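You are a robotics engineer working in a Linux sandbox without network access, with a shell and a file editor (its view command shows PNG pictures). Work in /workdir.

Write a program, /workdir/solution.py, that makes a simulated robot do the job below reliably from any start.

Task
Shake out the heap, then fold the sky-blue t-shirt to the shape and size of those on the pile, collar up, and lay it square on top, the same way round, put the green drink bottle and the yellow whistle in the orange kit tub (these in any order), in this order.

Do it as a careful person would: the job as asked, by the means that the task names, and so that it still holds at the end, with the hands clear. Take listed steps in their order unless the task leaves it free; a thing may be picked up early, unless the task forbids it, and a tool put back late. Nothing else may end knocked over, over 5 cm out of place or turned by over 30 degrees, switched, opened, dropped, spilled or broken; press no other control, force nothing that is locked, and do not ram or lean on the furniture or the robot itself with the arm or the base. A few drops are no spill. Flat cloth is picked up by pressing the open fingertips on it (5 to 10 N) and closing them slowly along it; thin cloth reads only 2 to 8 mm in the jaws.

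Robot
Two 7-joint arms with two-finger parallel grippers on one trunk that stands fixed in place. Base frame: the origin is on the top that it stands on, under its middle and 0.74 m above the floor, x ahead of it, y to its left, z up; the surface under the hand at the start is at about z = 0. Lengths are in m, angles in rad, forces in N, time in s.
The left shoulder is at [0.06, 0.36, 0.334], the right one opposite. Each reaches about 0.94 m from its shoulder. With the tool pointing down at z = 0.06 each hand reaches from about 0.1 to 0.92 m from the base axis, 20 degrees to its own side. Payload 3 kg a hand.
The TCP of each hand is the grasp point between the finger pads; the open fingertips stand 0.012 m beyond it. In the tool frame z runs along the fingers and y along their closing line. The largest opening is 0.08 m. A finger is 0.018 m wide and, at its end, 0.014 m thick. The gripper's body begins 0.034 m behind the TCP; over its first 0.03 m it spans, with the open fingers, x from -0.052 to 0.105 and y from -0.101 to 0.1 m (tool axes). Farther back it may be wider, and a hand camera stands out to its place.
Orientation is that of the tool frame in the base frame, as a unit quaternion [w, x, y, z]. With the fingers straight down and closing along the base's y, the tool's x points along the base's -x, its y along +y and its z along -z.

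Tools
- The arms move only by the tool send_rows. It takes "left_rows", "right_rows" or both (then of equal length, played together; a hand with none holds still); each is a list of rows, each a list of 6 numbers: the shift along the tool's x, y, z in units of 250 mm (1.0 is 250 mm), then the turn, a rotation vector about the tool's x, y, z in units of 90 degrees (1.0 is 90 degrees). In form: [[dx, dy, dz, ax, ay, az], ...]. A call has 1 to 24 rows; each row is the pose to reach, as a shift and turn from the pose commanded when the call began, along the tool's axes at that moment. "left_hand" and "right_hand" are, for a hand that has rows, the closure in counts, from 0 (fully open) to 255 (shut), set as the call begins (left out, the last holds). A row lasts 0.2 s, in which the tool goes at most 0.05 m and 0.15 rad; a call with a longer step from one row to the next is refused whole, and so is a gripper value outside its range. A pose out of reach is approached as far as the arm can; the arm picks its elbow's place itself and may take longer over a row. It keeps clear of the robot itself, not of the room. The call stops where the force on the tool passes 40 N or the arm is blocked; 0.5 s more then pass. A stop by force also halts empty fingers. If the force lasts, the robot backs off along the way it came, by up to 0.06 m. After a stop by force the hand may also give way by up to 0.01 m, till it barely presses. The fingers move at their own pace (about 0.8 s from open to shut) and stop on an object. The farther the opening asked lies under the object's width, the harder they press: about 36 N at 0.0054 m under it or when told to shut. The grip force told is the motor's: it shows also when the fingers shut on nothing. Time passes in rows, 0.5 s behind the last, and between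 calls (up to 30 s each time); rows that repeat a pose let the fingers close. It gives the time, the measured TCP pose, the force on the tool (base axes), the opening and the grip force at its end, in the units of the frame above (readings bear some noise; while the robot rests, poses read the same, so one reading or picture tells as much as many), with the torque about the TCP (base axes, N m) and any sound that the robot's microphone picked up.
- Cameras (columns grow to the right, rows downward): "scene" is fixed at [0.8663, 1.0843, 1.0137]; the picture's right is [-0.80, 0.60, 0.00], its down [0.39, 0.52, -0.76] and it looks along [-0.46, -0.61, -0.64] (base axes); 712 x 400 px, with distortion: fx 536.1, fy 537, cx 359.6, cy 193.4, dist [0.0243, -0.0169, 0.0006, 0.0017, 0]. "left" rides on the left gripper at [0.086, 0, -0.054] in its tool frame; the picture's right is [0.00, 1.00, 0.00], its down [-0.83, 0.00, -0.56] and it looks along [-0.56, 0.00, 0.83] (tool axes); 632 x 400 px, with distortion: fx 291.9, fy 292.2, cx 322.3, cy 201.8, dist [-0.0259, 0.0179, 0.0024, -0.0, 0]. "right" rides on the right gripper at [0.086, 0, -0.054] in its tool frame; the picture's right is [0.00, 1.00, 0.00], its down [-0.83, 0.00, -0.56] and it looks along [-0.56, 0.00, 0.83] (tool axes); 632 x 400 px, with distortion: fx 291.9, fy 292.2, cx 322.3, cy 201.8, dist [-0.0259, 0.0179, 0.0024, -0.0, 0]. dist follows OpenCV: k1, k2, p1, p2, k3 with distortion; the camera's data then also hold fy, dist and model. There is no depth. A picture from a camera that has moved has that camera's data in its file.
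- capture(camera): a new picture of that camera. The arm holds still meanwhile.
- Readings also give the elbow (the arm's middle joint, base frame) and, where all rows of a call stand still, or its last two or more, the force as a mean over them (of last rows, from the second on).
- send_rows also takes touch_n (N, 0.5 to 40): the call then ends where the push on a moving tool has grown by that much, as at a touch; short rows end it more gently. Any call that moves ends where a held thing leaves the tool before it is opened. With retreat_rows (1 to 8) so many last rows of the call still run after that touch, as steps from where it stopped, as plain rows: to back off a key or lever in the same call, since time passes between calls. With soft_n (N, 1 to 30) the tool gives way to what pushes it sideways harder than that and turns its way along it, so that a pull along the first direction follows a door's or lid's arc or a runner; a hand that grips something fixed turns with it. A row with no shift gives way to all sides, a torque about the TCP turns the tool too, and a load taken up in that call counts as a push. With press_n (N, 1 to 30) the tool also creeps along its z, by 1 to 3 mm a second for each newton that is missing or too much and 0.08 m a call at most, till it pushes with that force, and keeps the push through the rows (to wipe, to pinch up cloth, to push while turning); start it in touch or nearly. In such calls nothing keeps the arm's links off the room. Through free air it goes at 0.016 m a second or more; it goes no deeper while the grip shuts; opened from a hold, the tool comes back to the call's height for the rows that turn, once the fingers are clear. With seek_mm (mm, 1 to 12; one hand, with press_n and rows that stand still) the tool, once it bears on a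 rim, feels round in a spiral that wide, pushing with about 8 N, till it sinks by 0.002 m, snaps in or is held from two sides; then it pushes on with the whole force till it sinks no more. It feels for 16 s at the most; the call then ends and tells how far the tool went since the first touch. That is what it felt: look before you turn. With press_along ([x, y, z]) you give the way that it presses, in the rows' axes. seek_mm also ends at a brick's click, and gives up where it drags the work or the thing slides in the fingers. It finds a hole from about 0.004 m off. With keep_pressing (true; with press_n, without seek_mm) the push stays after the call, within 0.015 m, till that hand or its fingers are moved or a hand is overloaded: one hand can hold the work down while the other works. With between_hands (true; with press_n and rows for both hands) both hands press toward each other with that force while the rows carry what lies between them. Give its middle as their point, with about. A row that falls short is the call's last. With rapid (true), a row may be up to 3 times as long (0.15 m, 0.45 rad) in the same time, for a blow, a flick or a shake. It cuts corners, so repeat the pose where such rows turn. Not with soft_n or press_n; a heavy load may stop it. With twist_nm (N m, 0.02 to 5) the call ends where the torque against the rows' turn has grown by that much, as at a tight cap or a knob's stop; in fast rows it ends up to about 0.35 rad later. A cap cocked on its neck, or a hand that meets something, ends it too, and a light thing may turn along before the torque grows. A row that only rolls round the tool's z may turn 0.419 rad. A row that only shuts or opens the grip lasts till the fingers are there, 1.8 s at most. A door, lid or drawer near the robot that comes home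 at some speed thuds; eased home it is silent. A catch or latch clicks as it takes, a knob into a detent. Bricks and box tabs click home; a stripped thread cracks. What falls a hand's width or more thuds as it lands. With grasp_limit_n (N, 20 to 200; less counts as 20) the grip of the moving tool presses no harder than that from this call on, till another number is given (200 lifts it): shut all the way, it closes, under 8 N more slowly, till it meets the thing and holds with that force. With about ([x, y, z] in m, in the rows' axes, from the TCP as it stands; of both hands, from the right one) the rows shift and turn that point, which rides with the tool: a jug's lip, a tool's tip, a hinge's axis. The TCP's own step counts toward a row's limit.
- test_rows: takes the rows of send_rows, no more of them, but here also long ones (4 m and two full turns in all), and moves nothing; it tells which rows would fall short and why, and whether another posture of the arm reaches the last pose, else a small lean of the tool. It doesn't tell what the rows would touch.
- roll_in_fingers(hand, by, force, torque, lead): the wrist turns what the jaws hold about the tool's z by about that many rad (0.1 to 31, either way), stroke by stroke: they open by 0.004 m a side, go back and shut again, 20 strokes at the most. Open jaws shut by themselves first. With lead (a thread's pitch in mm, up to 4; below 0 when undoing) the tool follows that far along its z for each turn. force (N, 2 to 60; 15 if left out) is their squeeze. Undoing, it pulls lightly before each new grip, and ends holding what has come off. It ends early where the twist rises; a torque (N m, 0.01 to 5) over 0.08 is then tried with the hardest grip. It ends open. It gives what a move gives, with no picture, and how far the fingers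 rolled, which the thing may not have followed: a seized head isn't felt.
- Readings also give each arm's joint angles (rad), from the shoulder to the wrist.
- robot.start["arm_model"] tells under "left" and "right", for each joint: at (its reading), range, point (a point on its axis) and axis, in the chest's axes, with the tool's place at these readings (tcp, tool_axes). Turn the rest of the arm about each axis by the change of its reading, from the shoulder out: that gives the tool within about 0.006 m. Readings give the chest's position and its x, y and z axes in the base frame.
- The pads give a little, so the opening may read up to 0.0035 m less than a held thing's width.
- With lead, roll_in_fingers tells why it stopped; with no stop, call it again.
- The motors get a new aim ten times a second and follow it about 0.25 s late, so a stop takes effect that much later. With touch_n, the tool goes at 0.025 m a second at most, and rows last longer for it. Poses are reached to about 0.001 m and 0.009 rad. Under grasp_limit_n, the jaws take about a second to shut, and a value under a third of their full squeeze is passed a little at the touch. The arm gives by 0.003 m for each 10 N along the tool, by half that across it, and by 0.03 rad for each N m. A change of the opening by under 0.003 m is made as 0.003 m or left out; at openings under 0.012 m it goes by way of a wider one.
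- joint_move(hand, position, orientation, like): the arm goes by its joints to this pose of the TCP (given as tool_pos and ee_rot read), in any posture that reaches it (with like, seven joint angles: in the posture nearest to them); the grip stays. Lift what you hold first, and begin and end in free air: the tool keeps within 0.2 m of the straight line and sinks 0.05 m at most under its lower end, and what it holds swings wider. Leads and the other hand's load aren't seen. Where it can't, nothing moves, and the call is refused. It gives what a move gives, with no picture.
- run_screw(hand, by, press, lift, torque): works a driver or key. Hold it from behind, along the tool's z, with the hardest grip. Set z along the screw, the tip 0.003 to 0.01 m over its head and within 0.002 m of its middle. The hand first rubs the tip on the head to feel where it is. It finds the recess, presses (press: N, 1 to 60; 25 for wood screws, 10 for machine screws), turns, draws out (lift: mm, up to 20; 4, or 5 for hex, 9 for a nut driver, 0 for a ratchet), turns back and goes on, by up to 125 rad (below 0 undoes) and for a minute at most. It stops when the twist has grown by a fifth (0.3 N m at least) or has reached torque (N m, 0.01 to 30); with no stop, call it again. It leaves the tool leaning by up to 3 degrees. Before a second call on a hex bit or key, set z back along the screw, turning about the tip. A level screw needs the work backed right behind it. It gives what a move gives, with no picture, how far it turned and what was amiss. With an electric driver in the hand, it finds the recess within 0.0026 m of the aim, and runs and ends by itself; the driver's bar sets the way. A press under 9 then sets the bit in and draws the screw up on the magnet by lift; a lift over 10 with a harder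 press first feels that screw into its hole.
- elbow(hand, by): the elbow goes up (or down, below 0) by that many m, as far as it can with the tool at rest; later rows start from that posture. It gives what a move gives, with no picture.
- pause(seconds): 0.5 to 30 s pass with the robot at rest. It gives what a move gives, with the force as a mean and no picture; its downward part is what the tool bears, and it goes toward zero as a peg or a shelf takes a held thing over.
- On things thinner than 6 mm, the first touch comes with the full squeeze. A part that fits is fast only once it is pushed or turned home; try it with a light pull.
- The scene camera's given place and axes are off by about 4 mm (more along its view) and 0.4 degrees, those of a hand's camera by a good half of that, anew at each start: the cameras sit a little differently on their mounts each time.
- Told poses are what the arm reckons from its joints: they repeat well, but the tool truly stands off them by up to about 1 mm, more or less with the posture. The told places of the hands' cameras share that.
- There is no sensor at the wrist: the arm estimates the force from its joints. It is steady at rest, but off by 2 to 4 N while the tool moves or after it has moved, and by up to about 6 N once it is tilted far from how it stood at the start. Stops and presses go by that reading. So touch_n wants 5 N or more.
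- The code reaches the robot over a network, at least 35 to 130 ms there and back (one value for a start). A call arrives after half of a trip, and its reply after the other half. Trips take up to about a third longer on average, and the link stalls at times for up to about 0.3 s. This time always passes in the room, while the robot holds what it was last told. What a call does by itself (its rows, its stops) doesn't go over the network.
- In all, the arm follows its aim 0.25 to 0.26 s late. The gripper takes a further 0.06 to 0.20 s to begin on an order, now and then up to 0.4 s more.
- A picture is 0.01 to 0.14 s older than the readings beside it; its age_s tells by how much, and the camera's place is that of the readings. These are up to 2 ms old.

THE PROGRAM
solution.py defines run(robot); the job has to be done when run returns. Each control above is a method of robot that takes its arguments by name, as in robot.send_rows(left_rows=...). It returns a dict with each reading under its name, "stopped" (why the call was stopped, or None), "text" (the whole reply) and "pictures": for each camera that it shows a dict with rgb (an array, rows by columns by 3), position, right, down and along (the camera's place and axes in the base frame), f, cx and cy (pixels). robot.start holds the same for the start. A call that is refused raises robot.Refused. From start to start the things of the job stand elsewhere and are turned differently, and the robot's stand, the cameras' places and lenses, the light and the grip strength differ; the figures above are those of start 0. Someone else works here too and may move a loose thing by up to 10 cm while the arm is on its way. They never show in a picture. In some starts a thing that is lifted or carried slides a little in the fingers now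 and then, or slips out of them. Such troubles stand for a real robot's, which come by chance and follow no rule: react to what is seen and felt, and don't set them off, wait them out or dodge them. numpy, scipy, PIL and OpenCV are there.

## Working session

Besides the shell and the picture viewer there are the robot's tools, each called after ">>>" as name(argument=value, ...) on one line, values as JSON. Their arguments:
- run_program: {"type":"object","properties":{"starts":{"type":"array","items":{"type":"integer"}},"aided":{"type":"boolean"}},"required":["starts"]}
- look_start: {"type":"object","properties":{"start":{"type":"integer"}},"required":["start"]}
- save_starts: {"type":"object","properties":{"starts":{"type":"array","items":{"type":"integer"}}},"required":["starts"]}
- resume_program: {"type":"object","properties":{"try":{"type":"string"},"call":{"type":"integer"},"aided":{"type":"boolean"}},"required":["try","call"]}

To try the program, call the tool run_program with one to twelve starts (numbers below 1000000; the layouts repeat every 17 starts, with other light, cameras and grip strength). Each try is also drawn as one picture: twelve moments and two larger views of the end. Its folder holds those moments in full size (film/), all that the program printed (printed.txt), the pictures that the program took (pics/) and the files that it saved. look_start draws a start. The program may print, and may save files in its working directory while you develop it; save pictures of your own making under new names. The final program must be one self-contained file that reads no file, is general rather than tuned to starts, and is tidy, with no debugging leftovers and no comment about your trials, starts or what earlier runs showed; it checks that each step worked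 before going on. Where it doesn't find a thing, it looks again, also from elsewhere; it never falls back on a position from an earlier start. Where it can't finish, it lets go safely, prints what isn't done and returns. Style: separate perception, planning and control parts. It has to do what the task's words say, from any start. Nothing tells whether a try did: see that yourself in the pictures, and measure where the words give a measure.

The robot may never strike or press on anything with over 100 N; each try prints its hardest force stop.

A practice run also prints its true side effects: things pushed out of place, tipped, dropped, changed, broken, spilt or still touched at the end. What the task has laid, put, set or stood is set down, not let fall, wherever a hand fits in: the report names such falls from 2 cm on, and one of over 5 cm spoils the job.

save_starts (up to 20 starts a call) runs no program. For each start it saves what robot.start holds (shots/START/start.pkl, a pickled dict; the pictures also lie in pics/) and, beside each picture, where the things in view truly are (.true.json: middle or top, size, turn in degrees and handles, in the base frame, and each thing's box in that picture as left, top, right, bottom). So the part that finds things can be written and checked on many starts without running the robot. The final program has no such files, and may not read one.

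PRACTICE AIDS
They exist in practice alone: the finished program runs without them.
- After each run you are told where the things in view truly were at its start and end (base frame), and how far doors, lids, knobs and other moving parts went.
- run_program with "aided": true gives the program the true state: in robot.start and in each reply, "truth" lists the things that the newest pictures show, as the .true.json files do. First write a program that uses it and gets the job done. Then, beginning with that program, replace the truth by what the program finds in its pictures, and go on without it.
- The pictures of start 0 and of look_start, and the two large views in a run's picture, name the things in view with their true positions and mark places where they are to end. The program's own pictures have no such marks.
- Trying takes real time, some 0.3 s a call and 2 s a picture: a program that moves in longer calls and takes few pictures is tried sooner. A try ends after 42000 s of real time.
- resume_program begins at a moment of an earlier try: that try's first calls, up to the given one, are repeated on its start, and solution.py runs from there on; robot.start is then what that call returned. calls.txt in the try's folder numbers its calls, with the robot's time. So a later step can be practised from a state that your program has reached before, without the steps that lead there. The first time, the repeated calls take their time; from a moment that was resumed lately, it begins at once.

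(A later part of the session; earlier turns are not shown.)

View /workdir/runs/002_start2/film.png

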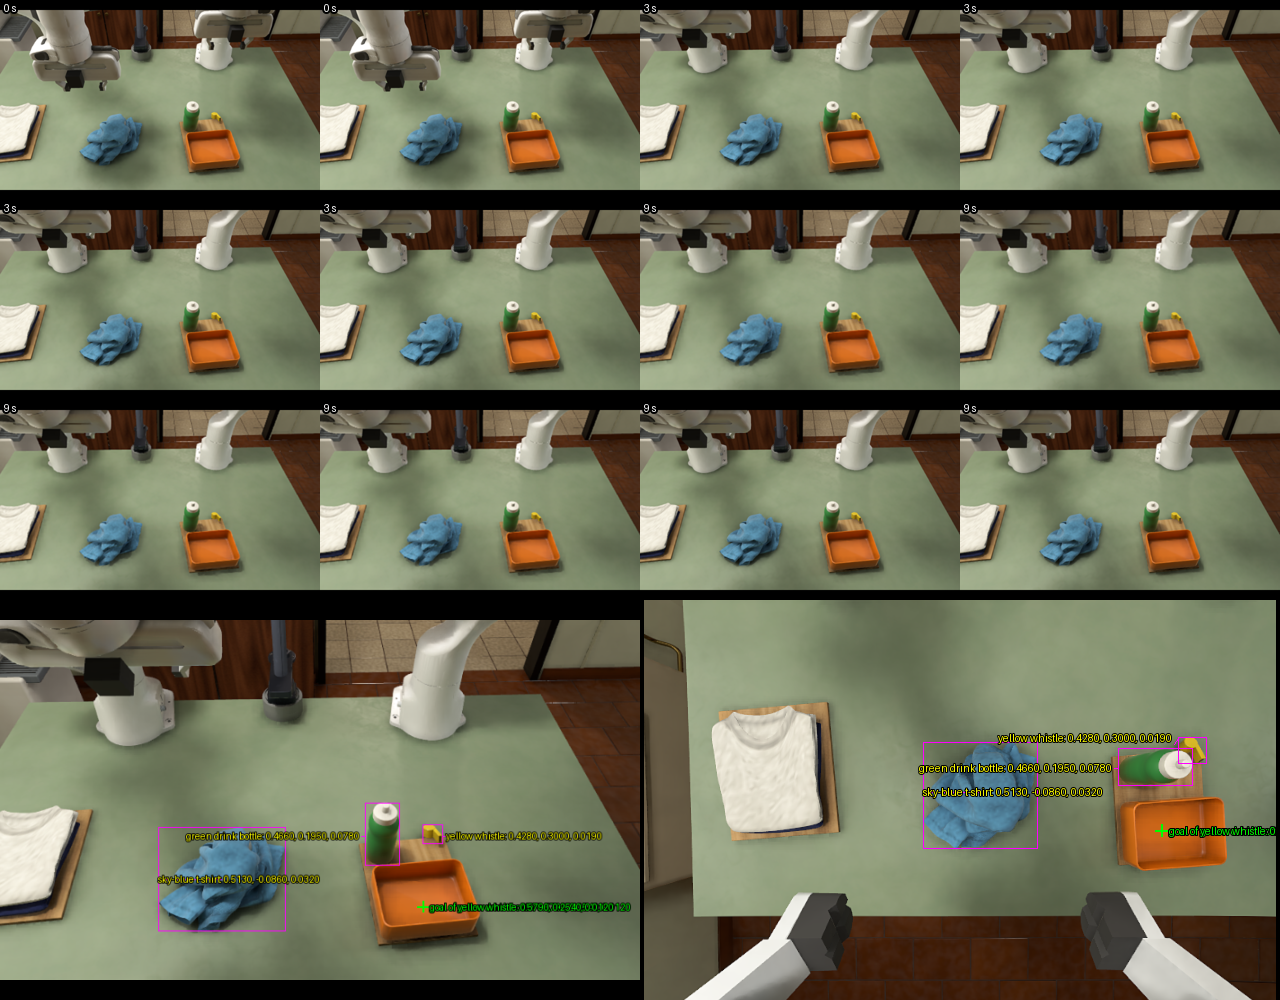

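```bash
cd /workdir; cat > dev/lib.py <<'EOF'
import time, json, pickle
import numpy as np, cv2
from scipy.spatial.transform import Rotation as Rot, Slerp
A=np.array
def unit(v):
    v=np.asarray(v,float); return v/np.linalg.norm(v)
def frame(z,y):
    z=unit(z); y=np.asarray(y,float); y=unit(y-z*(y@z))
    return np.column_stack([np.cross(y,z),y,z])
def down(yaw=0.,pitch=0.):
    """fingers down; yaw about vertical; pitch>0 tips the fingers toward the heading"""
    return Rot.from_euler('ZY',[yaw,-pitch]).as_matrix()@np.diag([-1.,1,-1])
def gapc(g): return int(round(np.clip(255*(1-g/0.08),0,255)))
class Bot:
    def __init__(s,robot):
        s.r=robot; s.last=robot.start; s.t0=time.time(); s.n=0; s.truth=robot.start.get('truth')
        if 'left_tool_pos' not in s.last:
            s.last=robot.pause(seconds=0.5)
    def pose(s,h):
        q=s.last[h+'_ee_rot']
        return A(s.last[h+'_tool_pos'],float),Rot.from_quat([q[1],q[2],q[3],q[0]]).as_matrix()
    def note(s,r,tag=''):
        s.n+=1
        if 'left_tool_pos' in r: s.last=r
        if r.get('truth'): s.truth=r['truth']
        l=s.last
        print(f"[{s.n}] {tag} t={l['t']} real={time.time()-s.t0:.0f} stop={r.get('stopped')} L={l['left_tool_pos']} F={l['left_force']} g={l['left_finger_gap']} R={l['right_tool_pos']} F={l['right_force']} g={l['right_finger_gap']}",flush=True)
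        extra=[x for x in r['text'].split('\n') if not x.startswith(('left_','right_','chest','t:','left joints','right joints','taken'))]
        if extra: print('     ',extra,flush=True)
    def shirt(s):
        for t in s.truth or []:
            if t['name'].startswith('sky'): return t
    def rows(s,h,poses):
        p0,R0=s.pose(h)
        return [list(R0.T@(A(p)-p0)/0.25)+list(Rot.from_matrix(R0.T@R).as_rotvec()/(np.pi/2)) for p,R in poses]
    def play(s,left=None,right=None,lg=None,rg=None,tag='',**kw):
        n=len(left if left is not None else right)
        for i in range(0,n,24):
            a=dict(kw)
            if left is not None:
                a['left_rows']=s.rows('left',left[i:i+24])
                if lg is not None: a['left_hand']=gapc(lg)
            if right is not None:
                a['right_rows']=s.rows('right',right[i:i+24])
                if rg is not None: a['right_hand']=gapc(rg)
            r=s.r.send_rows(**a); s.note(r,tag)
            if r['stopped']: break
        return r
    def path(s,goals,step=0.045,ang=0.135,hold=0):
        """goals: {hand:[(p,R),...]} same length; returns per-hand row poses"""
        out={h:[] for h in goals}; cur={h:s.pose(h) for h in goals}
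        for k in range(len(next(iter(goals.values())))):
            n=1; nxt={}
            for h in goals:
                p,R=goals[h][k]; p=cur[h][0] if p is None else A(p,float); R=cur[h][1] if R is None else R
                nxt[h]=(p,R)
                n=max(n,int(np.ceil(np.linalg.norm(p-cur[h][0])/step)),int(np.ceil(Rot.from_matrix(cur[h][1].T@R).magnitude()/ang)))
            for h in goals:
                rv=Rot.from_matrix(cur[h][1].T@nxt[h][1]).as_rotvec()
                for i in range(1,n+1):
                    out[h].append((cur[h][0]+(nxt[h][0]-cur[h][0])*i/n,cur[h][1]@Rot.from_rotvec(rv*i/n).as_matrix()))
            cur=nxt
        for h in goals: out[h]+= [cur[h]]*hold
        return out
    def go(s,left=None,right=None,step=0.045,ang=0.135,hold=0,**kw):
        g={h:(v if isinstance(v,list) else [v]) for h,v in (('left',left),('right',right)) if v is not None}
        if kw.get('rapid') and step==0.045: step=0.1; ang=0.3
        return s.play(**s.path(g,step,ang,hold),**kw)
    def one(s,h,goal,g=None,**kw):
        return s.go(**{h:goal,h[0]+'g':g},**kw)
    def grip(s,h,g,n=1,**kw):
        a={h+'_rows':[[0]*6]*n,h+'_hand':gapc(g)}
        r=s.r.send_rows(**a,**kw); s.note(r,'grip'); return r
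    def cap(s,c):
        r=s.r.capture(camera=c); s.note(r,'cap '+c); 
        sh=s.shirt()
        if sh: print('      shirt',sh)
        return r['pictures'][c]
def cam_K(p): return A([[p['f'],0,p['cx']],[0,p.get('fy',p['f']),p['cy']],[0,0,1.]])
def cam_R(p):
    M=A([p['right'],p['down'],p['along']],float); u,_,vt=np.linalg.svd(M); return u@vt
def project(p,X):
    X=np.asarray(X,float); sh=X.shape[:-1]
    c=(X.reshape(-1,3)-A(p['position']))@cam_R(p).T
    z=np.maximum(c[:,2],1e-3); x=c[:,0]/z; y=c[:,1]/z
    k1,k2,p1,p2,k3=p['dist']; r2=np.minimum(x*x+y*y,2.5); d=1+k1*r2+k2*r2*r2+k3*r2**3
    u=(x*d+2*p1*x*y+p2*(r2+2*x*x))*p['f']+p['cx']; v=(y*d+p1*(r2+2*y*y)+2*p2*x*y)*p['fy']+p['cy']
    uv=np.stack([u,v],1); uv[c[:,2]<0.01]=-1e4
    return uv.reshape(sh+(2,))
def rays(p,uv):
    n=cv2.undistortPoints(np.asarray(uv,float).reshape(-1,1,2),cam_K(p),A(p['dist'],float)).reshape(-1,2)
    return np.column_stack([n,np.ones(len(n))])@cam_R(p)
def on_plane(p,uv,z=0.):
    d=rays(p,uv); o=A(p['position']); return o+d*((z-o[2])/d[:,2])[:,None]
def ortho(p,z=0.,x=(-0.15,0.85),y=(-0.8,0.9),res=0.002):
    xs=np.arange(x[0],x[1],res); ys=np.arange(y[0],y[1],res)
    G=np.stack(np.meshgrid(xs,ys,indexing='ij')+(np.full((len(xs),len(ys)),z),),-1)
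    uv=project(p,G).astype(np.float32)
    return cv2.remap(p['rgb'],uv[...,0],uv[...,1],cv2.INTER_LINEAR)
def load(path):
    p=json.load(open(path+'.json')); p['rgb']=cv2.imread(path+'.png')[:,:,::-1].copy(); return p
EOF
cat > dev/tables.py <<'EOF'
import sys; sys.path.insert(0,'/workdir/dev')
from lib import *
ims=[]
for s in range(17):
    d=pickle.load(open(f'/workdir/shots/{s}/start.pkl','rb'))
    im=ortho(d['pictures']['scene'],res=0.005,x=(-0.2,0.9),y=(-0.9,0.9))
    for c in ('left','right'):
        o=ortho(d['pictures'][c],res=0.005,x=(-0.2,0.9),y=(-0.9,0.9))
        m=(im.sum(2)==0); im[m]=o[m]
    im=im[:,:,::-1].copy()
    for y in np.arange(-0.8,0.81,0.2): cv2.line(im,(int((y+0.9)/0.005),0),(int((y+0.9)/0.005),220),(255,255,255) if abs(y)<.01 else (90,90,90),1)
    for x in np.arange(0,0.81,0.2): cv2.line(im,(0,int((x+0.2)/0.005)),(360,int((x+0.2)/0.005)),(255,255,255) if abs(x)<.01 else (90,90,90),1)
    cv2.putText(im,str(s),(5,20),0,0.7,(0,255,255),2); ims.append(im)
ims+= [np.zeros_like(ims[0])]*3
cv2.imwrite('/workdir/viz/tables.png',np.vstack([np.hstack(ims[r*4:r*4+4]) for r in range(5)]))
EOF
python3 dev/tables.py
cat > solution.py <<'EOF'
import sys; sys.path.insert(0,'/workdir/dev')
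from lib import *
def run(robot):
    b=Bot(robot)
    c=A(b.shirt()['centre'])
    b.go(right=([c[0],c[1],0.18],down(0.5)),left=([0.35,0.45,0.35],down(-0.5)),rapid=True)
    b.one('right',([c[0],c[1],0.05],None),step=0.03)
    b.grip('right',0)
    b.one('right',([0.40,-0.05,0.68],None))
    b.cap('scene')
    # left camera looks level at the hanging shirt
    b.go(left=([0.40,0.36,0.33],down(-np.pi/2,0.9)),rapid=True)
    b.cap('left')
    b.one('right',(None,down(0.5+1.2)),rapid=True)
    b.cap('left'); b.cap('scene'); b.cap('right')
EOF
```

```text
(no output)
```

>>> run_program(starts=[2,16], aided=true)

```text
start 2: the program ran to its end; ended at 12 s after 11 calls; force stops 0; side effects: kt tee is still touched; picture: runs/003_start2/film.png
truly, at the start (base frame, m): sky-blue t-shirt middle [0.513, -0.086, 0.032], its own corners (two of the hem, then the upper outer ends) [[0.434, -0.09, 0.001], [0.506, -0.081, 0.001], [0.562, -0.184, 0.001], [0.458, -0.009, 0.001]], the middle of its top edge [0.597, -0.108, 0.005], 20% lying open; green drink bottle middle [0.466, 0.195, 0.078], turned 94.0 degrees; tub top [0.579, 0.254, 0.012], turned 94.0 degrees; yellow whistle middle [0.428, 0.3, 0.019], turned 99.0 degrees; orange kit tub middle [0.579, 0.254, 0.033], turned 94.0 degrees; football kit board middle [0.537, 0.251, 0.004], turned 94.0 degrees
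truly, at the end (base frame, m): sky-blue t-shirt middle [0.398, -0.049, 0.615], its own corners (two of the hem, then the upper outer ends) [[0.419, -0.11, 0.545], [0.4, -0.062, 0.597], [0.45, -0.016, 0.533], [0.37, -0.064, 0.456]], the middle of its top edge [0.382, 0.025, 0.57], 12% lying open; green drink bottle middle [0.466, 0.195, 0.078], turned 94.0 degrees; tub top [0.579, 0.254, 0.012], turned 94.0 degrees; yellow whistle middle [0.428, 0.3, 0.019], turned 99.0 degrees; football kit board middle [0.537, 0.251, 0.004], turned 94.0 degrees; orange kit tub middle [0.579, 0.254, 0.033], turned 94.0 degrees
: 0.712, 'own_corners': [[0.35, -0.087, 0.547], [0.386, -0.056, 0.598], [0.448, -0.084, 0.533], [0.374, -0.016, 0.464]], 'lies_open': 0.12, 'neck': [0.468, -0.013, 0.571]}
[6]  t=10.6 real=280 stop=None L=[0.4003, 0.3595, 0.3298] F=[-0.5, -1.5, -0.7] g=0.0801 R=[0.3993, -0.0493, 0.6792] F=[-0.1, 1.5, 1.2] g=0.0095
[7] cap left t=10.6 real=288 stop=None L=[0.4003, 0.3595, 0.3298] F=[-0.5, -1.5, -0.7] g=0.0801 R=[0.3993, -0.0493, 0.6792] F=[-0.1, 1.5, 1.2] g=0.0095
      shirt {'name': 'sky-blue t-shirt', 'centre': [0.398, -0.047, 0.618], 'corners': [[0.475, 0.002, 0.577], [0.308, -0.053, 0.524], [0.336, -0.113, 0.575], [0.485, -0.065, 0.605]], 'top_z': 0.713, 'own_corners': [[0.344, -0.085, 0.548], [0.386, -0.056, 0.598], [0.449, -0.085, 0.534], [0.373, -0.017, 0.465]], 'lies_open': 0.12, 'neck': [0.469, -0.013, 0.571]}
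[8]  t=12.1 real=358 stop=None L=[0.4004, 0.3601, 0.3298] F=[-0.4, -1.7, -0.5] g=0.0801 R=[0.3996, -0.0486, 0.679] F=[0.7, 1.4, -0.7] g=0.009
[9] cap left t=12.1 real=362 stop=None L=[0.4004, 0.3601, 0.3298] F=[-0.4, -1.7, -0.5] g=0.0801 R=[0.3996, -0.0486, 0.679] F=[0.7, 1.4, -0.7] g=0.009
      shirt {'name': 'sky-blue t-shirt', 'centre': [0.398, -0.048, 0.616], 'corners': [[0.448, 0.023, 0.606], [0.378, 0.042, 0.577], [0.372, -0.133, 0.515], [0.432, -0.129, 0.566]], 'top_z': 0.713, 'own_corners': [[0.412, -0.111, 0.545], [0.399, -0.062, 0.597], [0.455, -0.017, 0.534], [0.372, -0.058, 0.457]], 'lies_open': 0.12, 'neck': [0.39, 0.03, 0.571]}
[10] cap scene t=12.1 real=366 stop=None L=[0.4004, 0.3601, 0.3298] F=[-0.4, -1.7, -0.5] g=0.0801 R=[0.3996, -0.0486, 0.679] F=[0.7, 1.4, -0.7] g=0.009
      shirt {'name': 'sky-blue t-shirt', 'centre': [0.399, -0.049, 0.616], 'corners': [[0.446, 0.024, 0.605], [0.377, 0.042, 0.577], [0.373, -0.136, 0.516], [0.44, -0.124, 0.571]], 'top_z': 0.713, 'own_corners': [[0.417, -0.109, 0.545], [0.4, -0.062, 0.597], [0.455, -0.016, 0.535], [0.373, -0.062, 0.457]], 'lies_open': 0.12, 'neck': [0.388, 0.029, 0.571]}
[11] cap right t=12.1 real=370 stop=None L=[0.4004, 0.3601, 0.3298] F=[-0.4, -1.7, -0.5] g=0.0801 R=[0.3996, -0.0486, 0.679] F=[0.7, 1.4, -0.7] g=0.009
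      shirt {'name': 'sky-blue t-shirt', 'centre': [0.398, -0.049, 0.616], 'corners': [[0.445, 0.024, 0.603], [0.374, 0.04, 0.576], [0.378, -0.137, 0.516], [0.442, -0.126, 0.572]], 'top_z': 0.713, 'own_corners': [[0.42, -0.109, 0.545], [0.4, -0.062, 0.597], [0.452, -0.016, 0.533], [0.371, -0.064, 0.456]], 'lies_open': 0.12, 'neck': [0.383, 0.026, 0.57]}

start 16: the program ran to its end; ended at 12 s after 11 calls; force stops 0; side effects: kt tee is still touched; picture: runs/003_start16/film.png
truly, at the start (base frame, m): sky-blue t-shirt middle [0.507, -0.054, 0.032], its own corners (two of the hem, then the upper outer ends) [[0.586, -0.05, 0.001], [0.514, -0.059, 0.001], [0.458, 0.044, 0.001], [0.562, -0.131, 0.001]], the middle of its top edge [0.423, -0.032, 0.005], 21% lying open; green drink bottle middle [0.461, 0.264, 0.078], turned 90.0 degrees; tub top [0.579, 0.314, 0.012], turned 90.0 degrees; yellow whistle middle [0.481, 0.358, 0.018], turned -77.0 degrees; orange kit tub middle [0.579, 0.314, 0.033], turned 90.0 degrees; football kit board middle [0.536, 0.314, 0.004], turned 90.0 degrees
truly, at the end (base frame, m): sky-blue t-shirt middle [0.404, -0.053, 0.619], its own corners (two of the hem, then the upper outer ends) [[0.384, 0.011, 0.551], [0.403, -0.039, 0.6], [0.35, -0.082, 0.535], [0.434, -0.038, 0.462]], the middle of its top edge [0.409, -0.129, 0.573], 12% lying open; green drink bottle middle [0.461, 0.264, 0.078], turned 90.0 degrees; tub top [0.579, 0.314, 0.012], turned 90.0 degrees; yellow whistle middle [0.481, 0.358, 0.018], turned -77.0 degrees; football kit board middle [0.536, 0.314, 0.004], turned 90.0 degrees; orange kit tub middle [0.579, 0.314, 0.033], turned 90.0 degrees
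495, -0.049, 0.527]], 'top_z': 0.713, 'own_corners': [[0.461, -0.019, 0.553], [0.415, -0.047, 0.602], [0.356, -0.018, 0.536], [0.429, -0.079, 0.467]], 'lies_open': 0.12, 'neck': [0.333, -0.086, 0.577]}
[6]  t=10.3 real=275 stop=None L=[0.3994, 0.3594, 0.3307] F=[2.1, 2.4, 1.5] g=0.08 R=[0.4023, -0.0542, 0.6798] F=[0.3, -1.2, -0.4] g=0.01
[7] cap left t=10.3 real=280 stop=None L=[0.3994, 0.3594, 0.3307] F=[2.1, 2.4, 1.5] g=0.08 R=[0.4023, -0.0542, 0.6798] F=[0.3, -1.2, -0.4] g=0.01
      shirt {'name': 'sky-blue t-shirt', 'centre': [0.403, -0.056, 0.621], 'corners': [[0.472, 0.008, 0.582], [0.318, -0.028, 0.604], [0.322, -0.096, 0.582], [0.496, -0.05, 0.528]], 'top_z': 0.714, 'own_corners': [[0.461, -0.02, 0.553], [0.415, -0.047, 0.602], [0.355, -0.015, 0.537], [0.428, -0.079, 0.467]], 'lies_open': 0.12, 'neck': [0.329, -0.082, 0.577]}
[8]  t=12.0 real=361 stop=None L=[0.3993, 0.3596, 0.3307] F=[2.1, 2.2, 1.5] g=0.08 R=[0.4027, -0.0536, 0.6801] F=[0.5, -1.4, 1.6] g=0.0097
[9] cap left t=12.0 real=364 stop=None L=[0.3993, 0.3596, 0.3307] F=[2.1, 2.2, 1.5] g=0.08 R=[0.4027, -0.0536, 0.6801] F=[0.5, -1.4, 1.6] g=0.0097
      shirt {'name': 'sky-blue t-shirt', 'centre': [0.405, -0.054, 0.619], 'corners': [[0.427, 0.031, 0.52], [0.366, 0.026, 0.578], [0.353, -0.122, 0.598], [0.421, -0.141, 0.577]], 'top_z': 0.714, 'own_corners': [[0.392, 0.012, 0.55], [0.405, -0.04, 0.601], [0.355, -0.082, 0.533], [0.432, -0.045, 0.463]], 'lies_open': 0.11, 'neck': [0.409, -0.129, 0.573]}
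[10] cap scene t=12.0 real=370 stop=None L=[0.3993, 0.3596, 0.3307] F=[2.1, 2.2, 1.5] g=0.08 R=[0.4027, -0.0536, 0.6801] F=[0.5, -1.4, 1.6] g=0.0097
      shirt {'name': 'sky-blue t-shirt', 'centre': [0.404, -0.054, 0.62], 'corners': [[0.43, 0.033, 0.521], [0.366, 0.027, 0.579], [0.354, -0.125, 0.6], [0.42, -0.14, 0.577]], 'top_z': 0.714, 'own_corners': [[0.391, 0.014, 0.551], [0.404, -0.039, 0.601], [0.351, -0.083, 0.535], [0.431, -0.042, 0.463]], 'lies_open': 0.12, 'neck': [0.406, -0.131, 0.574]}
[11] cap right t=12.0 real=376 stop=None L=[0.3993, 0.3596, 0.3307] F=[2.1, 2.2, 1.5] g=0.08 R=[0.4027, -0.0536, 0.6801] F=[0.5, -1.4, 1.6] g=0.0097
      shirt {'name': 'sky-blue t-shirt', 'centre': [0.404, -0.054, 0.619], 'corners': [[0.429, 0.035, 0.522], [0.364, 0.028, 0.579], [0.354, -0.125, 0.599], [0.42, -0.14, 0.577]], 'top_z': 0.714, 'own_corners': [[0.386, 0.012, 0.551], [0.403, -0.039, 0.6], [0.349, -0.082, 0.536], [0.432, -0.039, 0.462]], 'lies_open': 0.12, 'neck': [0.407, -0.13, 0.573]}
```

View /workdir/viz/tables.png

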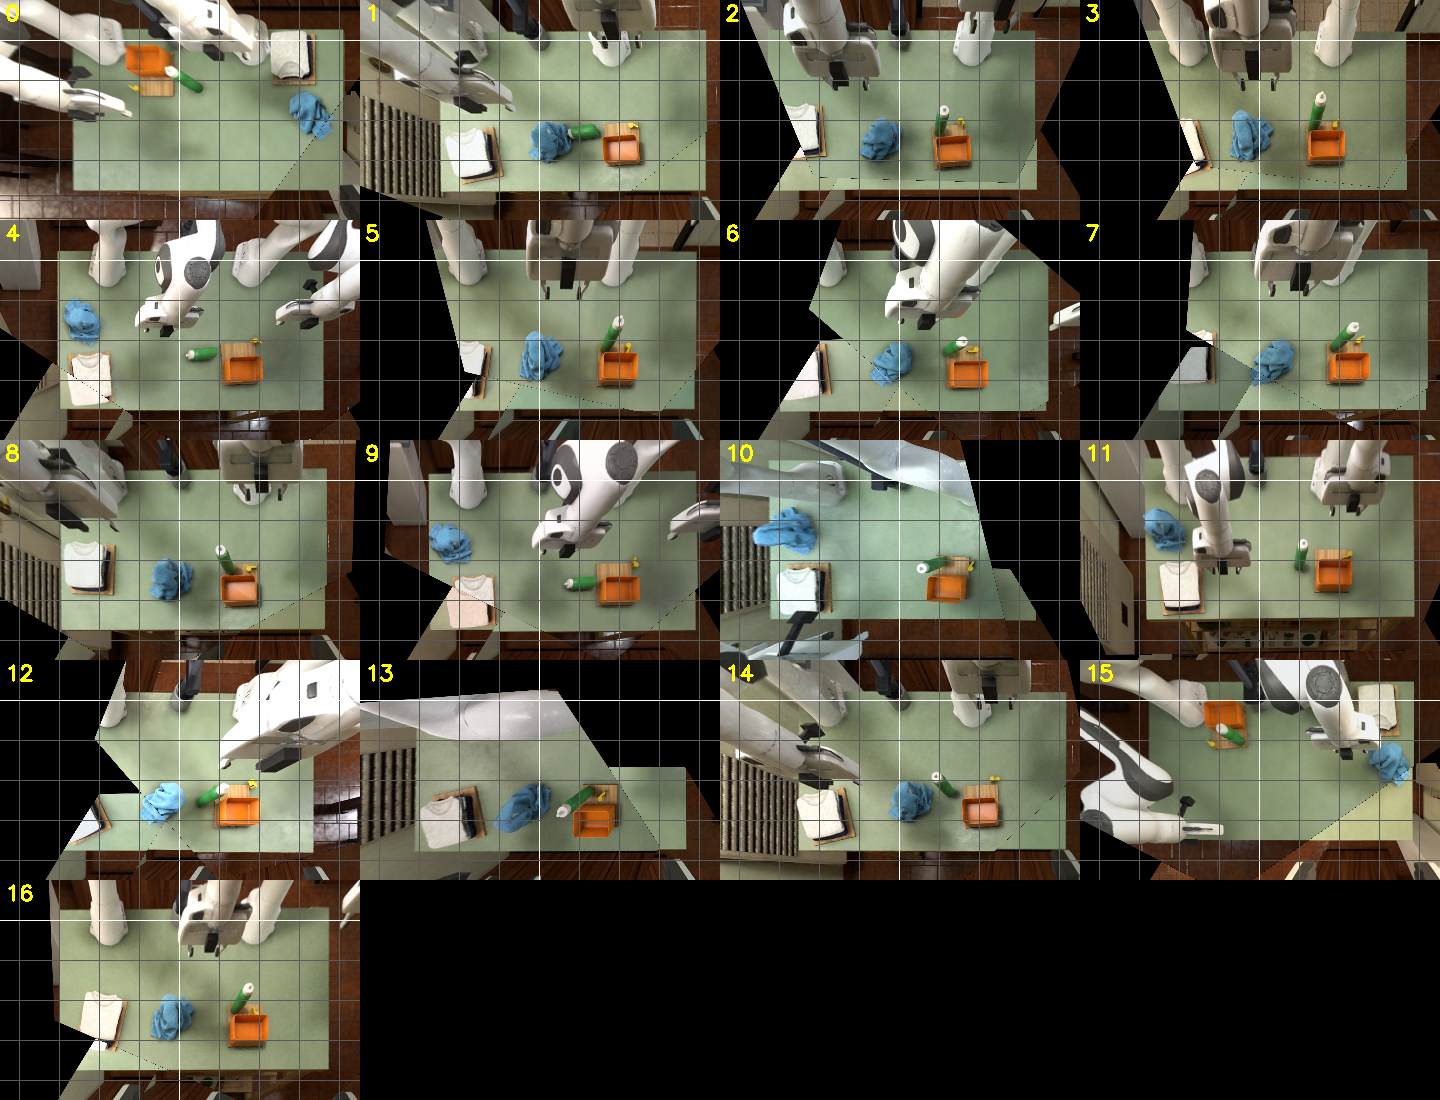

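```bash
cd /workdir; grep "^\[" runs/003_start2/printed.txt | cut -c1-60; ls -l --time-style=full-iso runs/003_start2 runs/003_start16; ps aux | head -30; python3 -c "
import cv2,numpy as np,glob
fs=sorted(glob.glob('runs/003_start2/pics/*.png'))[3:]
print(fs)
ims=[cv2.resize(cv2.imread(f),None,fx=1,fy=1)[:, :632] for f in fs]+[np.zeros((400,632,3),np.uint8)]
cv2.imwrite('viz/a.png',np.vstack([np.hstack(ims[i*2:i*2+2]) for i in range(3)]))
"
```

```text
[1]  t=1.2 real=6 stop=None L=[0.3498, 0.4498, 0.3498] F=[0.
[2]  t=2.8 real=26 stop=None L=[0.3497, 0.4497, 0.3498] F=[0
[3] grip t=5.4 real=78 stop=None L=[0.3497, 0.4497, 0.3498] 
[4]  t=8.9 real=203 stop=None L=[0.3498, 0.4497, 0.3498] F=[
[5] cap scene t=8.9 real=208 stop=None L=[0.3498, 0.4497, 0.
[6]  t=10.6 real=280 stop=None L=[0.4003, 0.3595, 0.3298] F=
[7] cap left t=10.6 real=288 stop=None L=[0.4003, 0.3595, 0.
[8]  t=12.1 real=358 stop=None L=[0.4004, 0.3601, 0.3298] F=
[9] cap left t=12.1 real=362 stop=None L=[0.4004, 0.3601, 0.
[10] cap scene t=12.1 real=366 stop=None L=[0.4004, 0.3601, 
[11] cap right t=12.1 real=370 stop=None L=[0.4004, 0.3601, 
runs/003_start16:
total 1212
-rw-r--r-- 1 agent agent     196 1970-01-01 00:00:00.000000000 +0000 calls.txt
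drwxr-xr-x 2 agent agent    4096 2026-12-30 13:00:25.713425024 +0000 film
-rw-r--r-- 1 agent agent 1217954 1970-01-01 00:00:00.000000000 +0000 film.png
drwxr-xr-x 2 agent agent    4096 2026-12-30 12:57:40.888678426 +0000 pics
-rw-r--r-- 1 agent agent    3347 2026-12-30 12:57:40.897432426 +0000 printed.txt
-rw-r--r-- 1 agent agent     589 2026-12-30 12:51:24.067470193 +0000 solution.py

runs/003_start2:
total 1092
-rw-r--r-- 1 agent agent     196 1970-01-01 00:00:00.000000000 +0000 calls.txt
drwxr-xr-x 2 agent agent    4096 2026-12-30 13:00:07.381425847 +0000 film
-rw-r--r-- 1 agent agent 1094422 1970-01-01 00:00:00.000000000 +0000 film.png
drwxr-xr-x 2 agent agent    4096 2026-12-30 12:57:27.844589734 +0000 pics
-rw-r--r-- 1 agent agent    3396 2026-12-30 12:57:27.849433012 +0000 printed.txt
-rw-r--r-- 1 agent agent     589 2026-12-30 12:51:16.208512802 +0000 solution.py
USER       PID %CPU %MEM    VSZ   RSS TTY      STAT START   TIME COMMAND
root         1  0.2  0.3  64912 12808 ?        S<Ll 10:50   0:17 /process_api --firecracker-init --addr 0.0.0.0:2024 --max-ws-buffer-size 32768 --block-local-connections --log-vsock-port 5002 --control-vsock-port 5001 --listen-vsock-port 2024 --tcp-readiness-only --auth-required
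root         2  0.0  0.0      0     0 ?        S    10:50   0:00 [kthreadd]
root         3  0.0  0.0      0     0 ?        S    10:50   0:00 [pool_workqueue_release]
root         4  0.0  0.0      0     0 ?        I<   10:50   0:00 [kworker/R-rcu_gp]
root         5  0.0  0.0      0     0 ?        I<   10:50   0:00 [kworker/R-sync_wq]
root         6  0.0  0.0      0     0 ?        I<   10:50   0:00 [kworker/R-kvfree_rcu_reclaim]
root         7  0.0  0.0      0     0 ?        I<   10:50   0:00 [kworker/R-slub_flushwq]
root         8  0.0  0.0      0     0 ?        I<   10:50   0:00 [kworker/R-netns]
root         9  0.0  0.0      0     0 ?        I    10:50   0:00 [kworker/0:0-virtio_vsock]
root        10  0.0  0.0      0     0 ?        I<   10:50   0:00 [kworker/0:0H-kblockd]
root        12  0.0  0.0      0     0 ?        I    10:50   0:00 [kworker/u8:0-ext4-rsv-conversion]
root        13  0.0  0.0      0     0 ?        I<   10:50   0:00 [kworker/R-mm_percpu_wq]
root        14  0.0  0.0      0     0 ?        S    10:50   0:00 [ksoftirqd/0]
root        15  0.0  0.0      0     0 ?        I    10:50   0:00 [rcu_preempt]
root        16  0.0  0.0      0     0 ?        S    10:50   0:00 [rcu_exp_par_gp_kthread_worker/0]
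root        17  0.0  0.0      0     0 ?        S    10:50   0:00 [rcu_exp_gp_kthread_worker]
root        18  0.0  0.0      0     0 ?        S    10:50   0:00 [migration/0]
root        19  0.0  0.0      0     0 ?        I<   10:50   0:00 [kworker/R-vmap_drain]
root        20  0.0  0.0      0     0 ?        I<   10:50   0:00 [kworker/R-vmap_drain_helpers]
root        21  0.0  0.0      0     0 ?        S    10:50   0:00 [cpuhp/0]
root        22  0.0  0.0      0     0 ?        S    10:50   0:00 [cpuhp/1]
root        23  0.0  0.0      0     0 ?        S    10:50   0:00 [migration/1]
root        24  0.0  0.0      0     0 ?        S    10:50   0:00 [ksoftirqd/1]
root        26  0.0  0.0      0     0 ?        I<   10:50   0:00 [kworker/1:0H-kblockd]
root        27  0.0  0.0      0     0 ?        S    10:50   0:00 [kdevtmpfs]
root        28  0.0  0.0      0     0 ?        I<   10:50   0:00 [kworker/R-inet_frag_wq]
root        29  0.0  0.0      0     0 ?        I    10:50   0:00 [rcu_tasks_kthread]
root        30  0.0  0.0      0     0 ?        I    10:50   0:00 [rcu_tasks_rude_kthread]
root        31  0.0  0.0      0     0 ?        I<   10:50   0:00 [kworker/R-cgroup_pidlist_destroy]
['runs/003_start2/pics/006_scene.png', 'runs/003_start2/pics/008_left.png', 'runs/003_start2/pics/010_left.png', 'runs/003_start2/pics/011_scene.png', 'runs/003_start2/pics/012_right.png']
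```

View /workdir/viz/a.png

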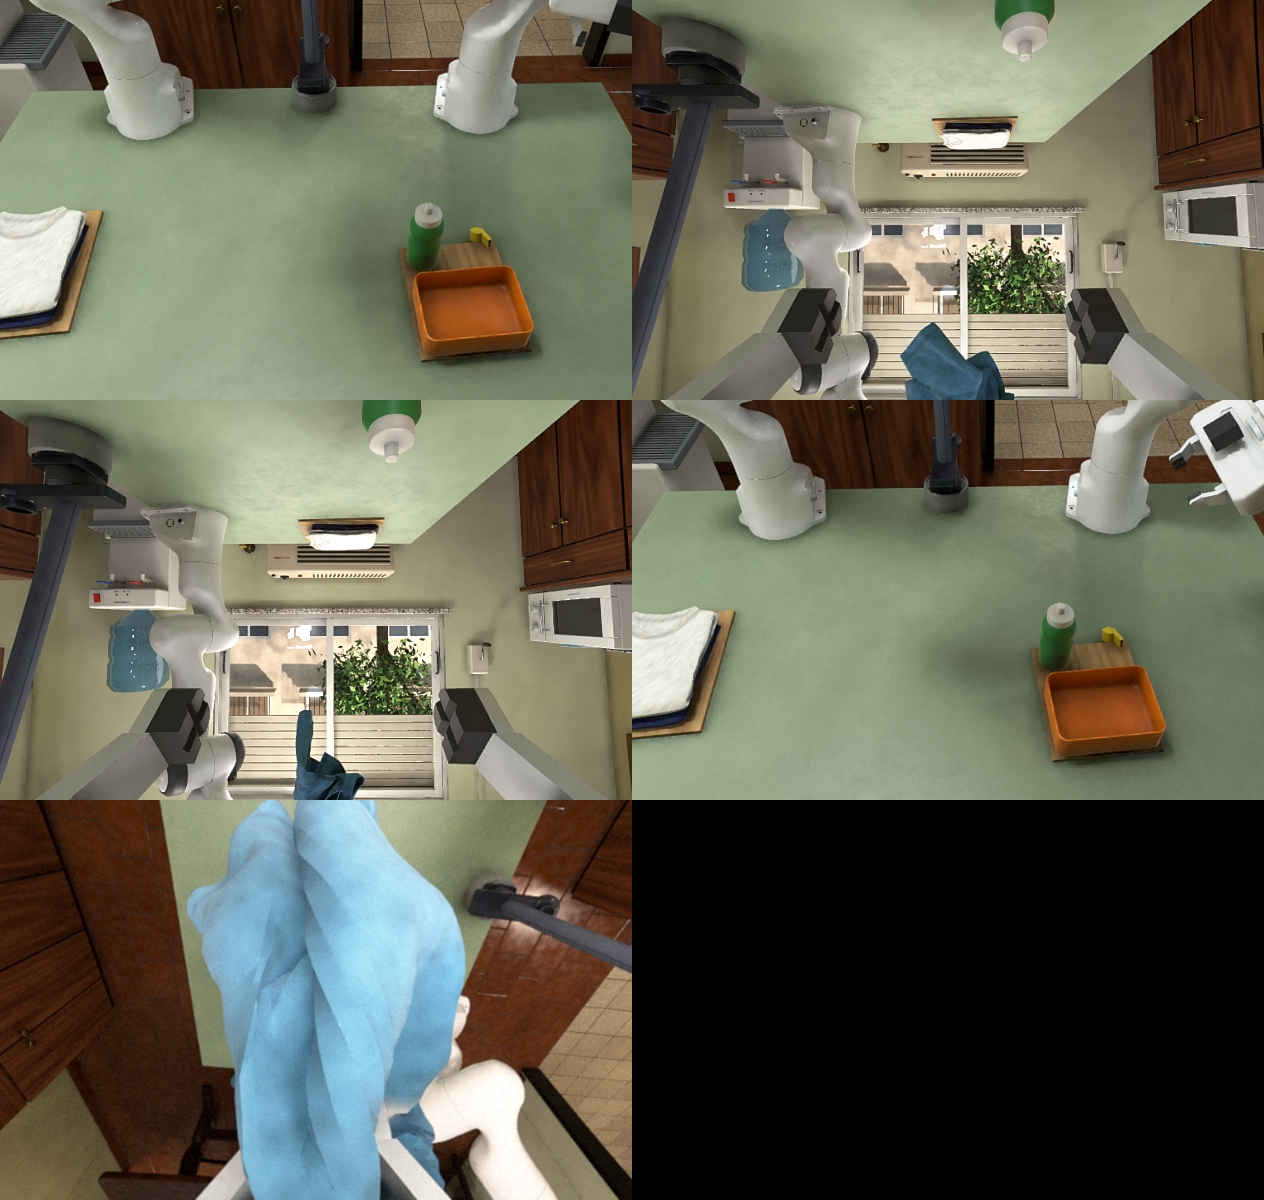

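```bash
cd /workdir; cat > dev/heaps.py <<'EOF'
import sys; sys.path.insert(0,'/workdir/dev')
from lib import *
ims=[]
for s,c in [(0,'left'),(2,'right'),(3,'right'),(12,'scene'),(13,'right'),(15,'left')]:
    d=pickle.load(open(f'/workdir/shots/{s}/start.pkl','rb'))
    t=json.load(open(f'/workdir/shots/{s}/pics/000_scene.true.json'))['things'][0]
    p=d['pictures'][c]
    uv=project(p,A([t['centre']]+t['own_corners']+[t['neck']]))
    M=A([[2,0,240-2*uv[0,0]],[0,2,240-2*uv[0,1]]])
    im=cv2.warpAffine(p['rgb'][:,:,::-1],M,(480,480),flags=cv2.INTER_CUBIC)
    for n,q in zip(['h0','h1','s2','s3','n'],uv[1:]):
        q=(M@np.r_[q,1]).astype(int); cv2.circle(im,tuple(q),3,(0,0,255),-1); cv2.putText(im,n,tuple(q+5),0,0.5,(0,0,255),1)
    ims.append(im)
cv2.imwrite('/workdir/viz/a.png',np.vstack([np.hstack(ims[:3]),np.hstack(ims[3:])]))
for s in range(17):
    t=json.load(open(f'/workdir/shots/{s}/pics/000_scene.true.json'))['things'][0]
    c=A(t['centre']); k=A(t['own_corners']+[t['neck']])-c
    print(s,np.round(np.hypot(k[:,0],k[:,1]),3),np.round(np.degrees(np.arctan2(k[:,1],k[:,0]))))
EOF
python3 dev/heaps.py
```

```text
0 [0.079 0.008 0.11  0.095 0.086] [ -92. -120.   21. -150.   70.]
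1 [0.079 0.009 0.11  0.095 0.087] [-177.  144.  -63.  126.  -15.]
2 [0.079 0.009 0.11  0.095 0.087] [-177.  144.  -63.  126.  -15.]
3 [0.079 0.009 0.11  0.095 0.087] [  3. -36. 117. -54. 165.]
4 [0.08  0.007 0.111 0.094 0.087] [  83.   56. -165.   24. -117.]
5 [0.079 0.009 0.11  0.095 0.087] [  3. -36. 117. -54. 165.]
6 [0.079 0.009 0.11  0.095 0.087] [-177.  144.  -63.  126.  -15.]
7 [0.079 0.009 0.11  0.095 0.087] [-177.  144.  -63.  126.  -15.]
8 [0.079 0.009 0.11  0.095 0.087] [-177.  144.  -63.  126.  -15.]
9 [0.079 0.007 0.11  0.093 0.087] [ 103.   74. -144.   45.  -96.]
10 [0.079 0.007 0.11  0.094 0.087] [  77.   45. -169.   19. -121.]
11 [0.079 0.008 0.11  0.095 0.087] [  93.   60. -153.   36. -105.]
12 [0.079 0.009 0.11  0.095 0.087] [-177.  144.  -63.  126.  -15.]
13 [0.079 0.009 0.11  0.095 0.087] [-177.  144.  -63.  126.  -15.]
14 [0.079 0.009 0.11  0.095 0.087] [-177.  144.  -63.  126.  -15.]
15 [0.079 0.008 0.11  0.095 0.087] [ -87. -120.   26. -144.   75.]
16 [0.079 0.009 0.11  0.095 0.087] [  3. -36. 117. -54. 165.]
```

View /workdir/viz/a.png

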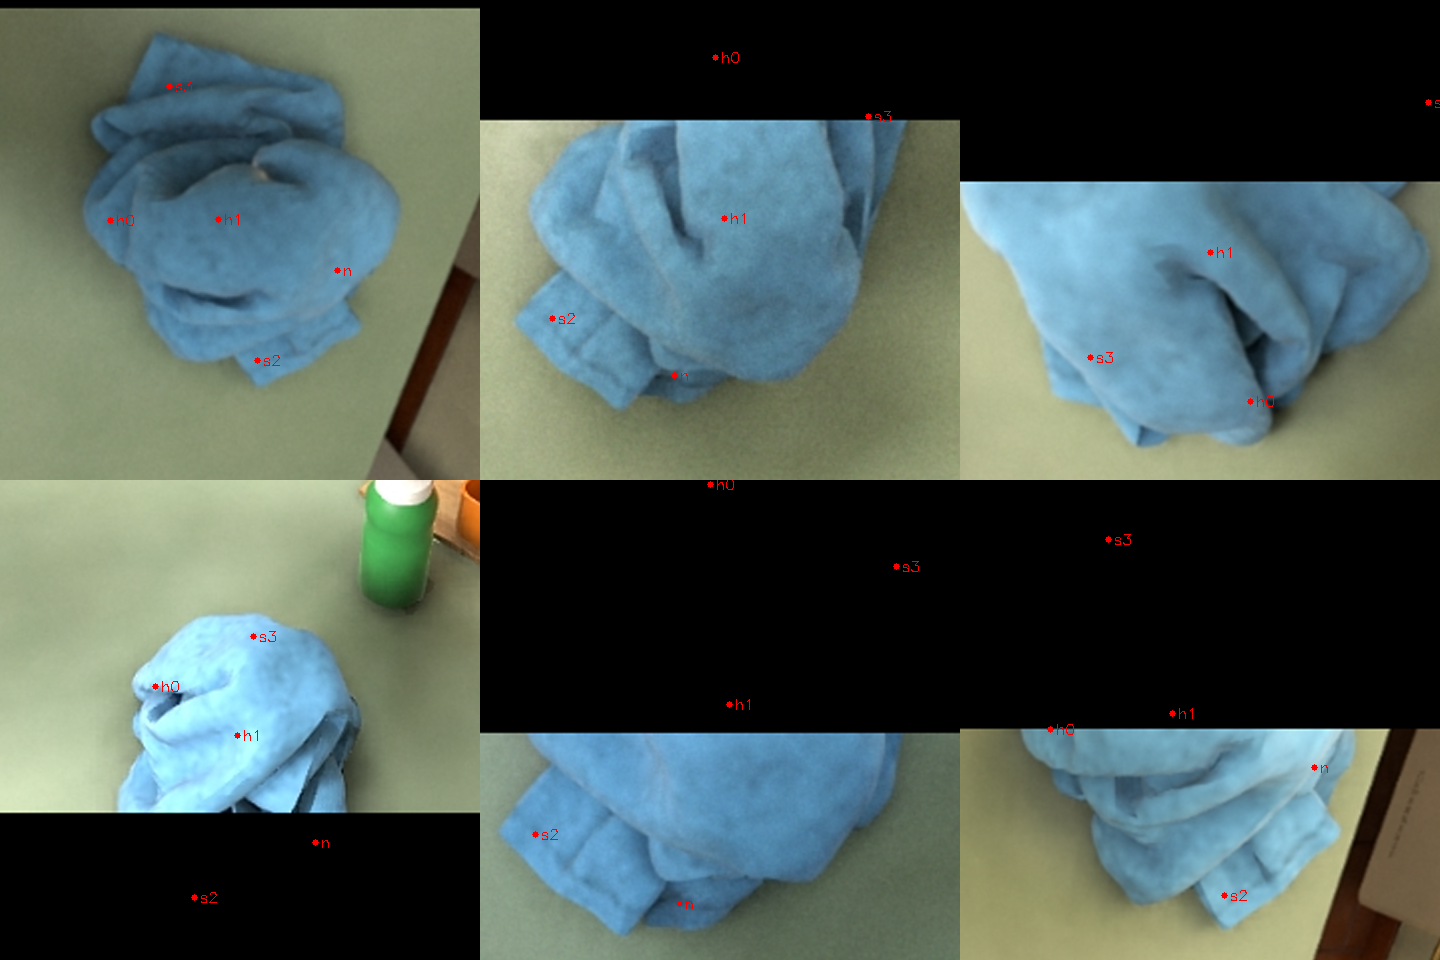

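```bash
cd /workdir; cat >> dev/lib.py <<'EOF'
import os,re
def start_no(): return int(re.search(r'start(\d+)',os.getcwd()).group(1))
def short(sh):
    return 'h0 %s h1 %s s2 %s s3 %s n %s open %s top %s'%(*sh['own_corners'],sh['neck'],sh['lies_open'],sh['top_z'])
_note=Bot.note
def note2(s,r,tag=''):
    _note(s,r,tag)
    if s.shirt() and not tag.startswith('cap'): print('        ',short(s.shirt()),flush=True)
Bot.note=note2
def cap2(s,c):
    r=s.r.capture(camera=c); print('   cap',c,'real=%.0f'%(time.time()-s.t0),flush=True)
    if r.get('truth'): s.truth=r['truth']
    return r['pictures'][c]
Bot.cap=cap2
TILT=np.arctan2(0.56,0.83)
def eye(pos,yaw=0.,lean=0.):
    """TCP pose that puts the hand camera at pos, looking down (lean: toward the heading)"""
    R=down(yaw,lean-TILT); return A(pos)-R@A([0.086,0,-0.054]),R
EOF
cat > solution.py <<'EOF'
import sys; sys.path.insert(0,'/workdir/dev')
from lib import *
def run(robot):
    b=Bot(robot); k=(start_no()-16)//17
    gap,mode,radial,kind={0:(.05,'press',0,'two'),1:(.03,'press',0,'two'),2:(.08,'press',0,'two'),3:(.05,'pos',0,'two'),
        4:(.05,'press',1,'two'),5:(.03,'pos',1,'two'),6:(.05,'limit',0,'two'),7:(.02,'pos',0,'two'),
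        8:(.05,'press',0,'left'),9:(.05,'press',0,'right'),10:(.04,'pos',0,'left'),11:(.04,'pos',0,'right')}[k]
    print(gap,mode,radial,kind)
    sh=b.shirt(); c=A(sh['centre']); P={'left':A(sh['own_corners'][2]),'right':A(sh['own_corners'][3])}
    P['left']+=A([-0.012,-0.004,0]); P['right']+=A([-0.005,-0.012,0])
    hands=['left','right'] if kind=='two' else [kind]
    yaw={h:np.arctan2(*(c-P[h])[1::-1]) for h in P}
    if radial: yaw['left']+=np.pi/2; yaw['right']-=np.pi/2
    G={h:(A([P[h][0],P[h][1],0.17]),down(yaw[h])) for h in hands}
    if kind=='left': G['right']=(A([0.3,-0.4,0.35]),down(0))
    if kind=='right': G['left']=(A([0.3,0.4,0.35]),down(0))
    if radial:
        G['left']=(A([0.4,0.2,0.3]),down(yaw['left']))
    b.go(**G,rapid=True,lg=gap,rg=gap)
    def pinch(hs):
        at=lambda z:{h:(A([P[h][0],P[h][1],z]),down(yaw[h])) for h in hs}
        b.go(**at(0.025),tag='down')
        for h in hs: b.cap(h)
        b.go(**at(0.012),tag='touch',step=0.007)
        z={h+'_rows':[[0]*6]*4 for h in hs}; cl={h+'_hand':255 for h in hs}
        if mode=='press':
            b.note(robot.send_rows(**z,press_n=7),'press')
            b.note(robot.send_rows(**z,**cl,press_n=7),'close')
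        elif mode=='limit':
            b.note(robot.send_rows(**z,**cl,press_n=7,grasp_limit_n=60),'close')
        else:
            b.note(robot.send_rows(**z,**cl),'close')
        for h in hs: b.cap(h)
    if radial:
        pinch(['right'])
        b.go(right=([0.56,-0.2,0.10],down(np.pi/2)))
        P['left']=A(b.shirt()['own_corners'][2])+A([-0.012,-0.004,0])
        b.go(left=([P['left'][0],P['left'][1],0.15],down(yaw['left'])))
        pinch(['left'])
    else: pinch(hands)
    if kind=='two':
        b.go(left=([0.42,0.10,0.5],down(-np.pi/2)),right=([0.42,-0.20,0.5],down(np.pi/2)),tag='lift')
        b.cap('scene')
        for d in np.arange(0.38,0.7,0.03):
            b.go(left=([0.42,-0.05+d/2,0.5],down(-np.pi/2)),right=([0.42,-0.05-d/2,0.5],down(np.pi/2)),tag='d=%.2f'%d)
            if b.last['right_force'][1]-b.last['left_force'][1]>10 or min(b.last['left_finger_gap'],b.last['right_finger_gap'])<0.0005: break
        b.cap('scene'); b.cap('left')
        def both(x,z): return ([x,-0.05+d/2-0.005,z],down(-np.pi/2)),([x,-0.05-d/2+0.005,z],down(np.pi/2))
        w=[both(0.62,0.5),both(0.6,0.4),both(0.25,0.06),both(0.2,0.025)]
        b.go(left=[x[0] for x in w],right=[x[1] for x in w],tag='lay')
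        b.note(robot.send_rows(left_rows=[[0]*6]*3,right_rows=[[0]*6]*3,left_hand=100,right_hand=100),'open')
        b.go(left=[([0.2,0.25,0.2],None),([0.3,0.45,0.4],down(-0.5))],right=[([0.2,-0.3,0.2],None),eye([0.42,-0.05,0.6])],rapid=True)
        b.cap('right'); b.cap('scene')
    else:
        h=kind; o='left' if h=='right' else 'right'; sg=1 if o=='left' else -1
        b.go(**{h:([0.40,-0.05,0.72],None),o:([0.40,0.45*sg,0.42],down(-sg*np.pi/2,0.9))},tag='lift')
        b.cap(o); b.cap('scene')
        b.one(h,[([0.40,-0.05,0.62],None),([0.40,-0.05,0.72],None)]*3,rapid=True,tag='shake')
        b.cap(o); b.cap('scene')
        b.one(h,[([0.62,-0.05,0.6],None),([0.2,-0.05,0.04],None)],tag='lay')
        b.grip(h,0.06,3)
        b.go(**{h:[([0.2,-0.05,0.2],None),eye([0.42,-0.05,0.6])]},rapid=True)
        b.cap(h)
EOF
```

```text
(no output)
```

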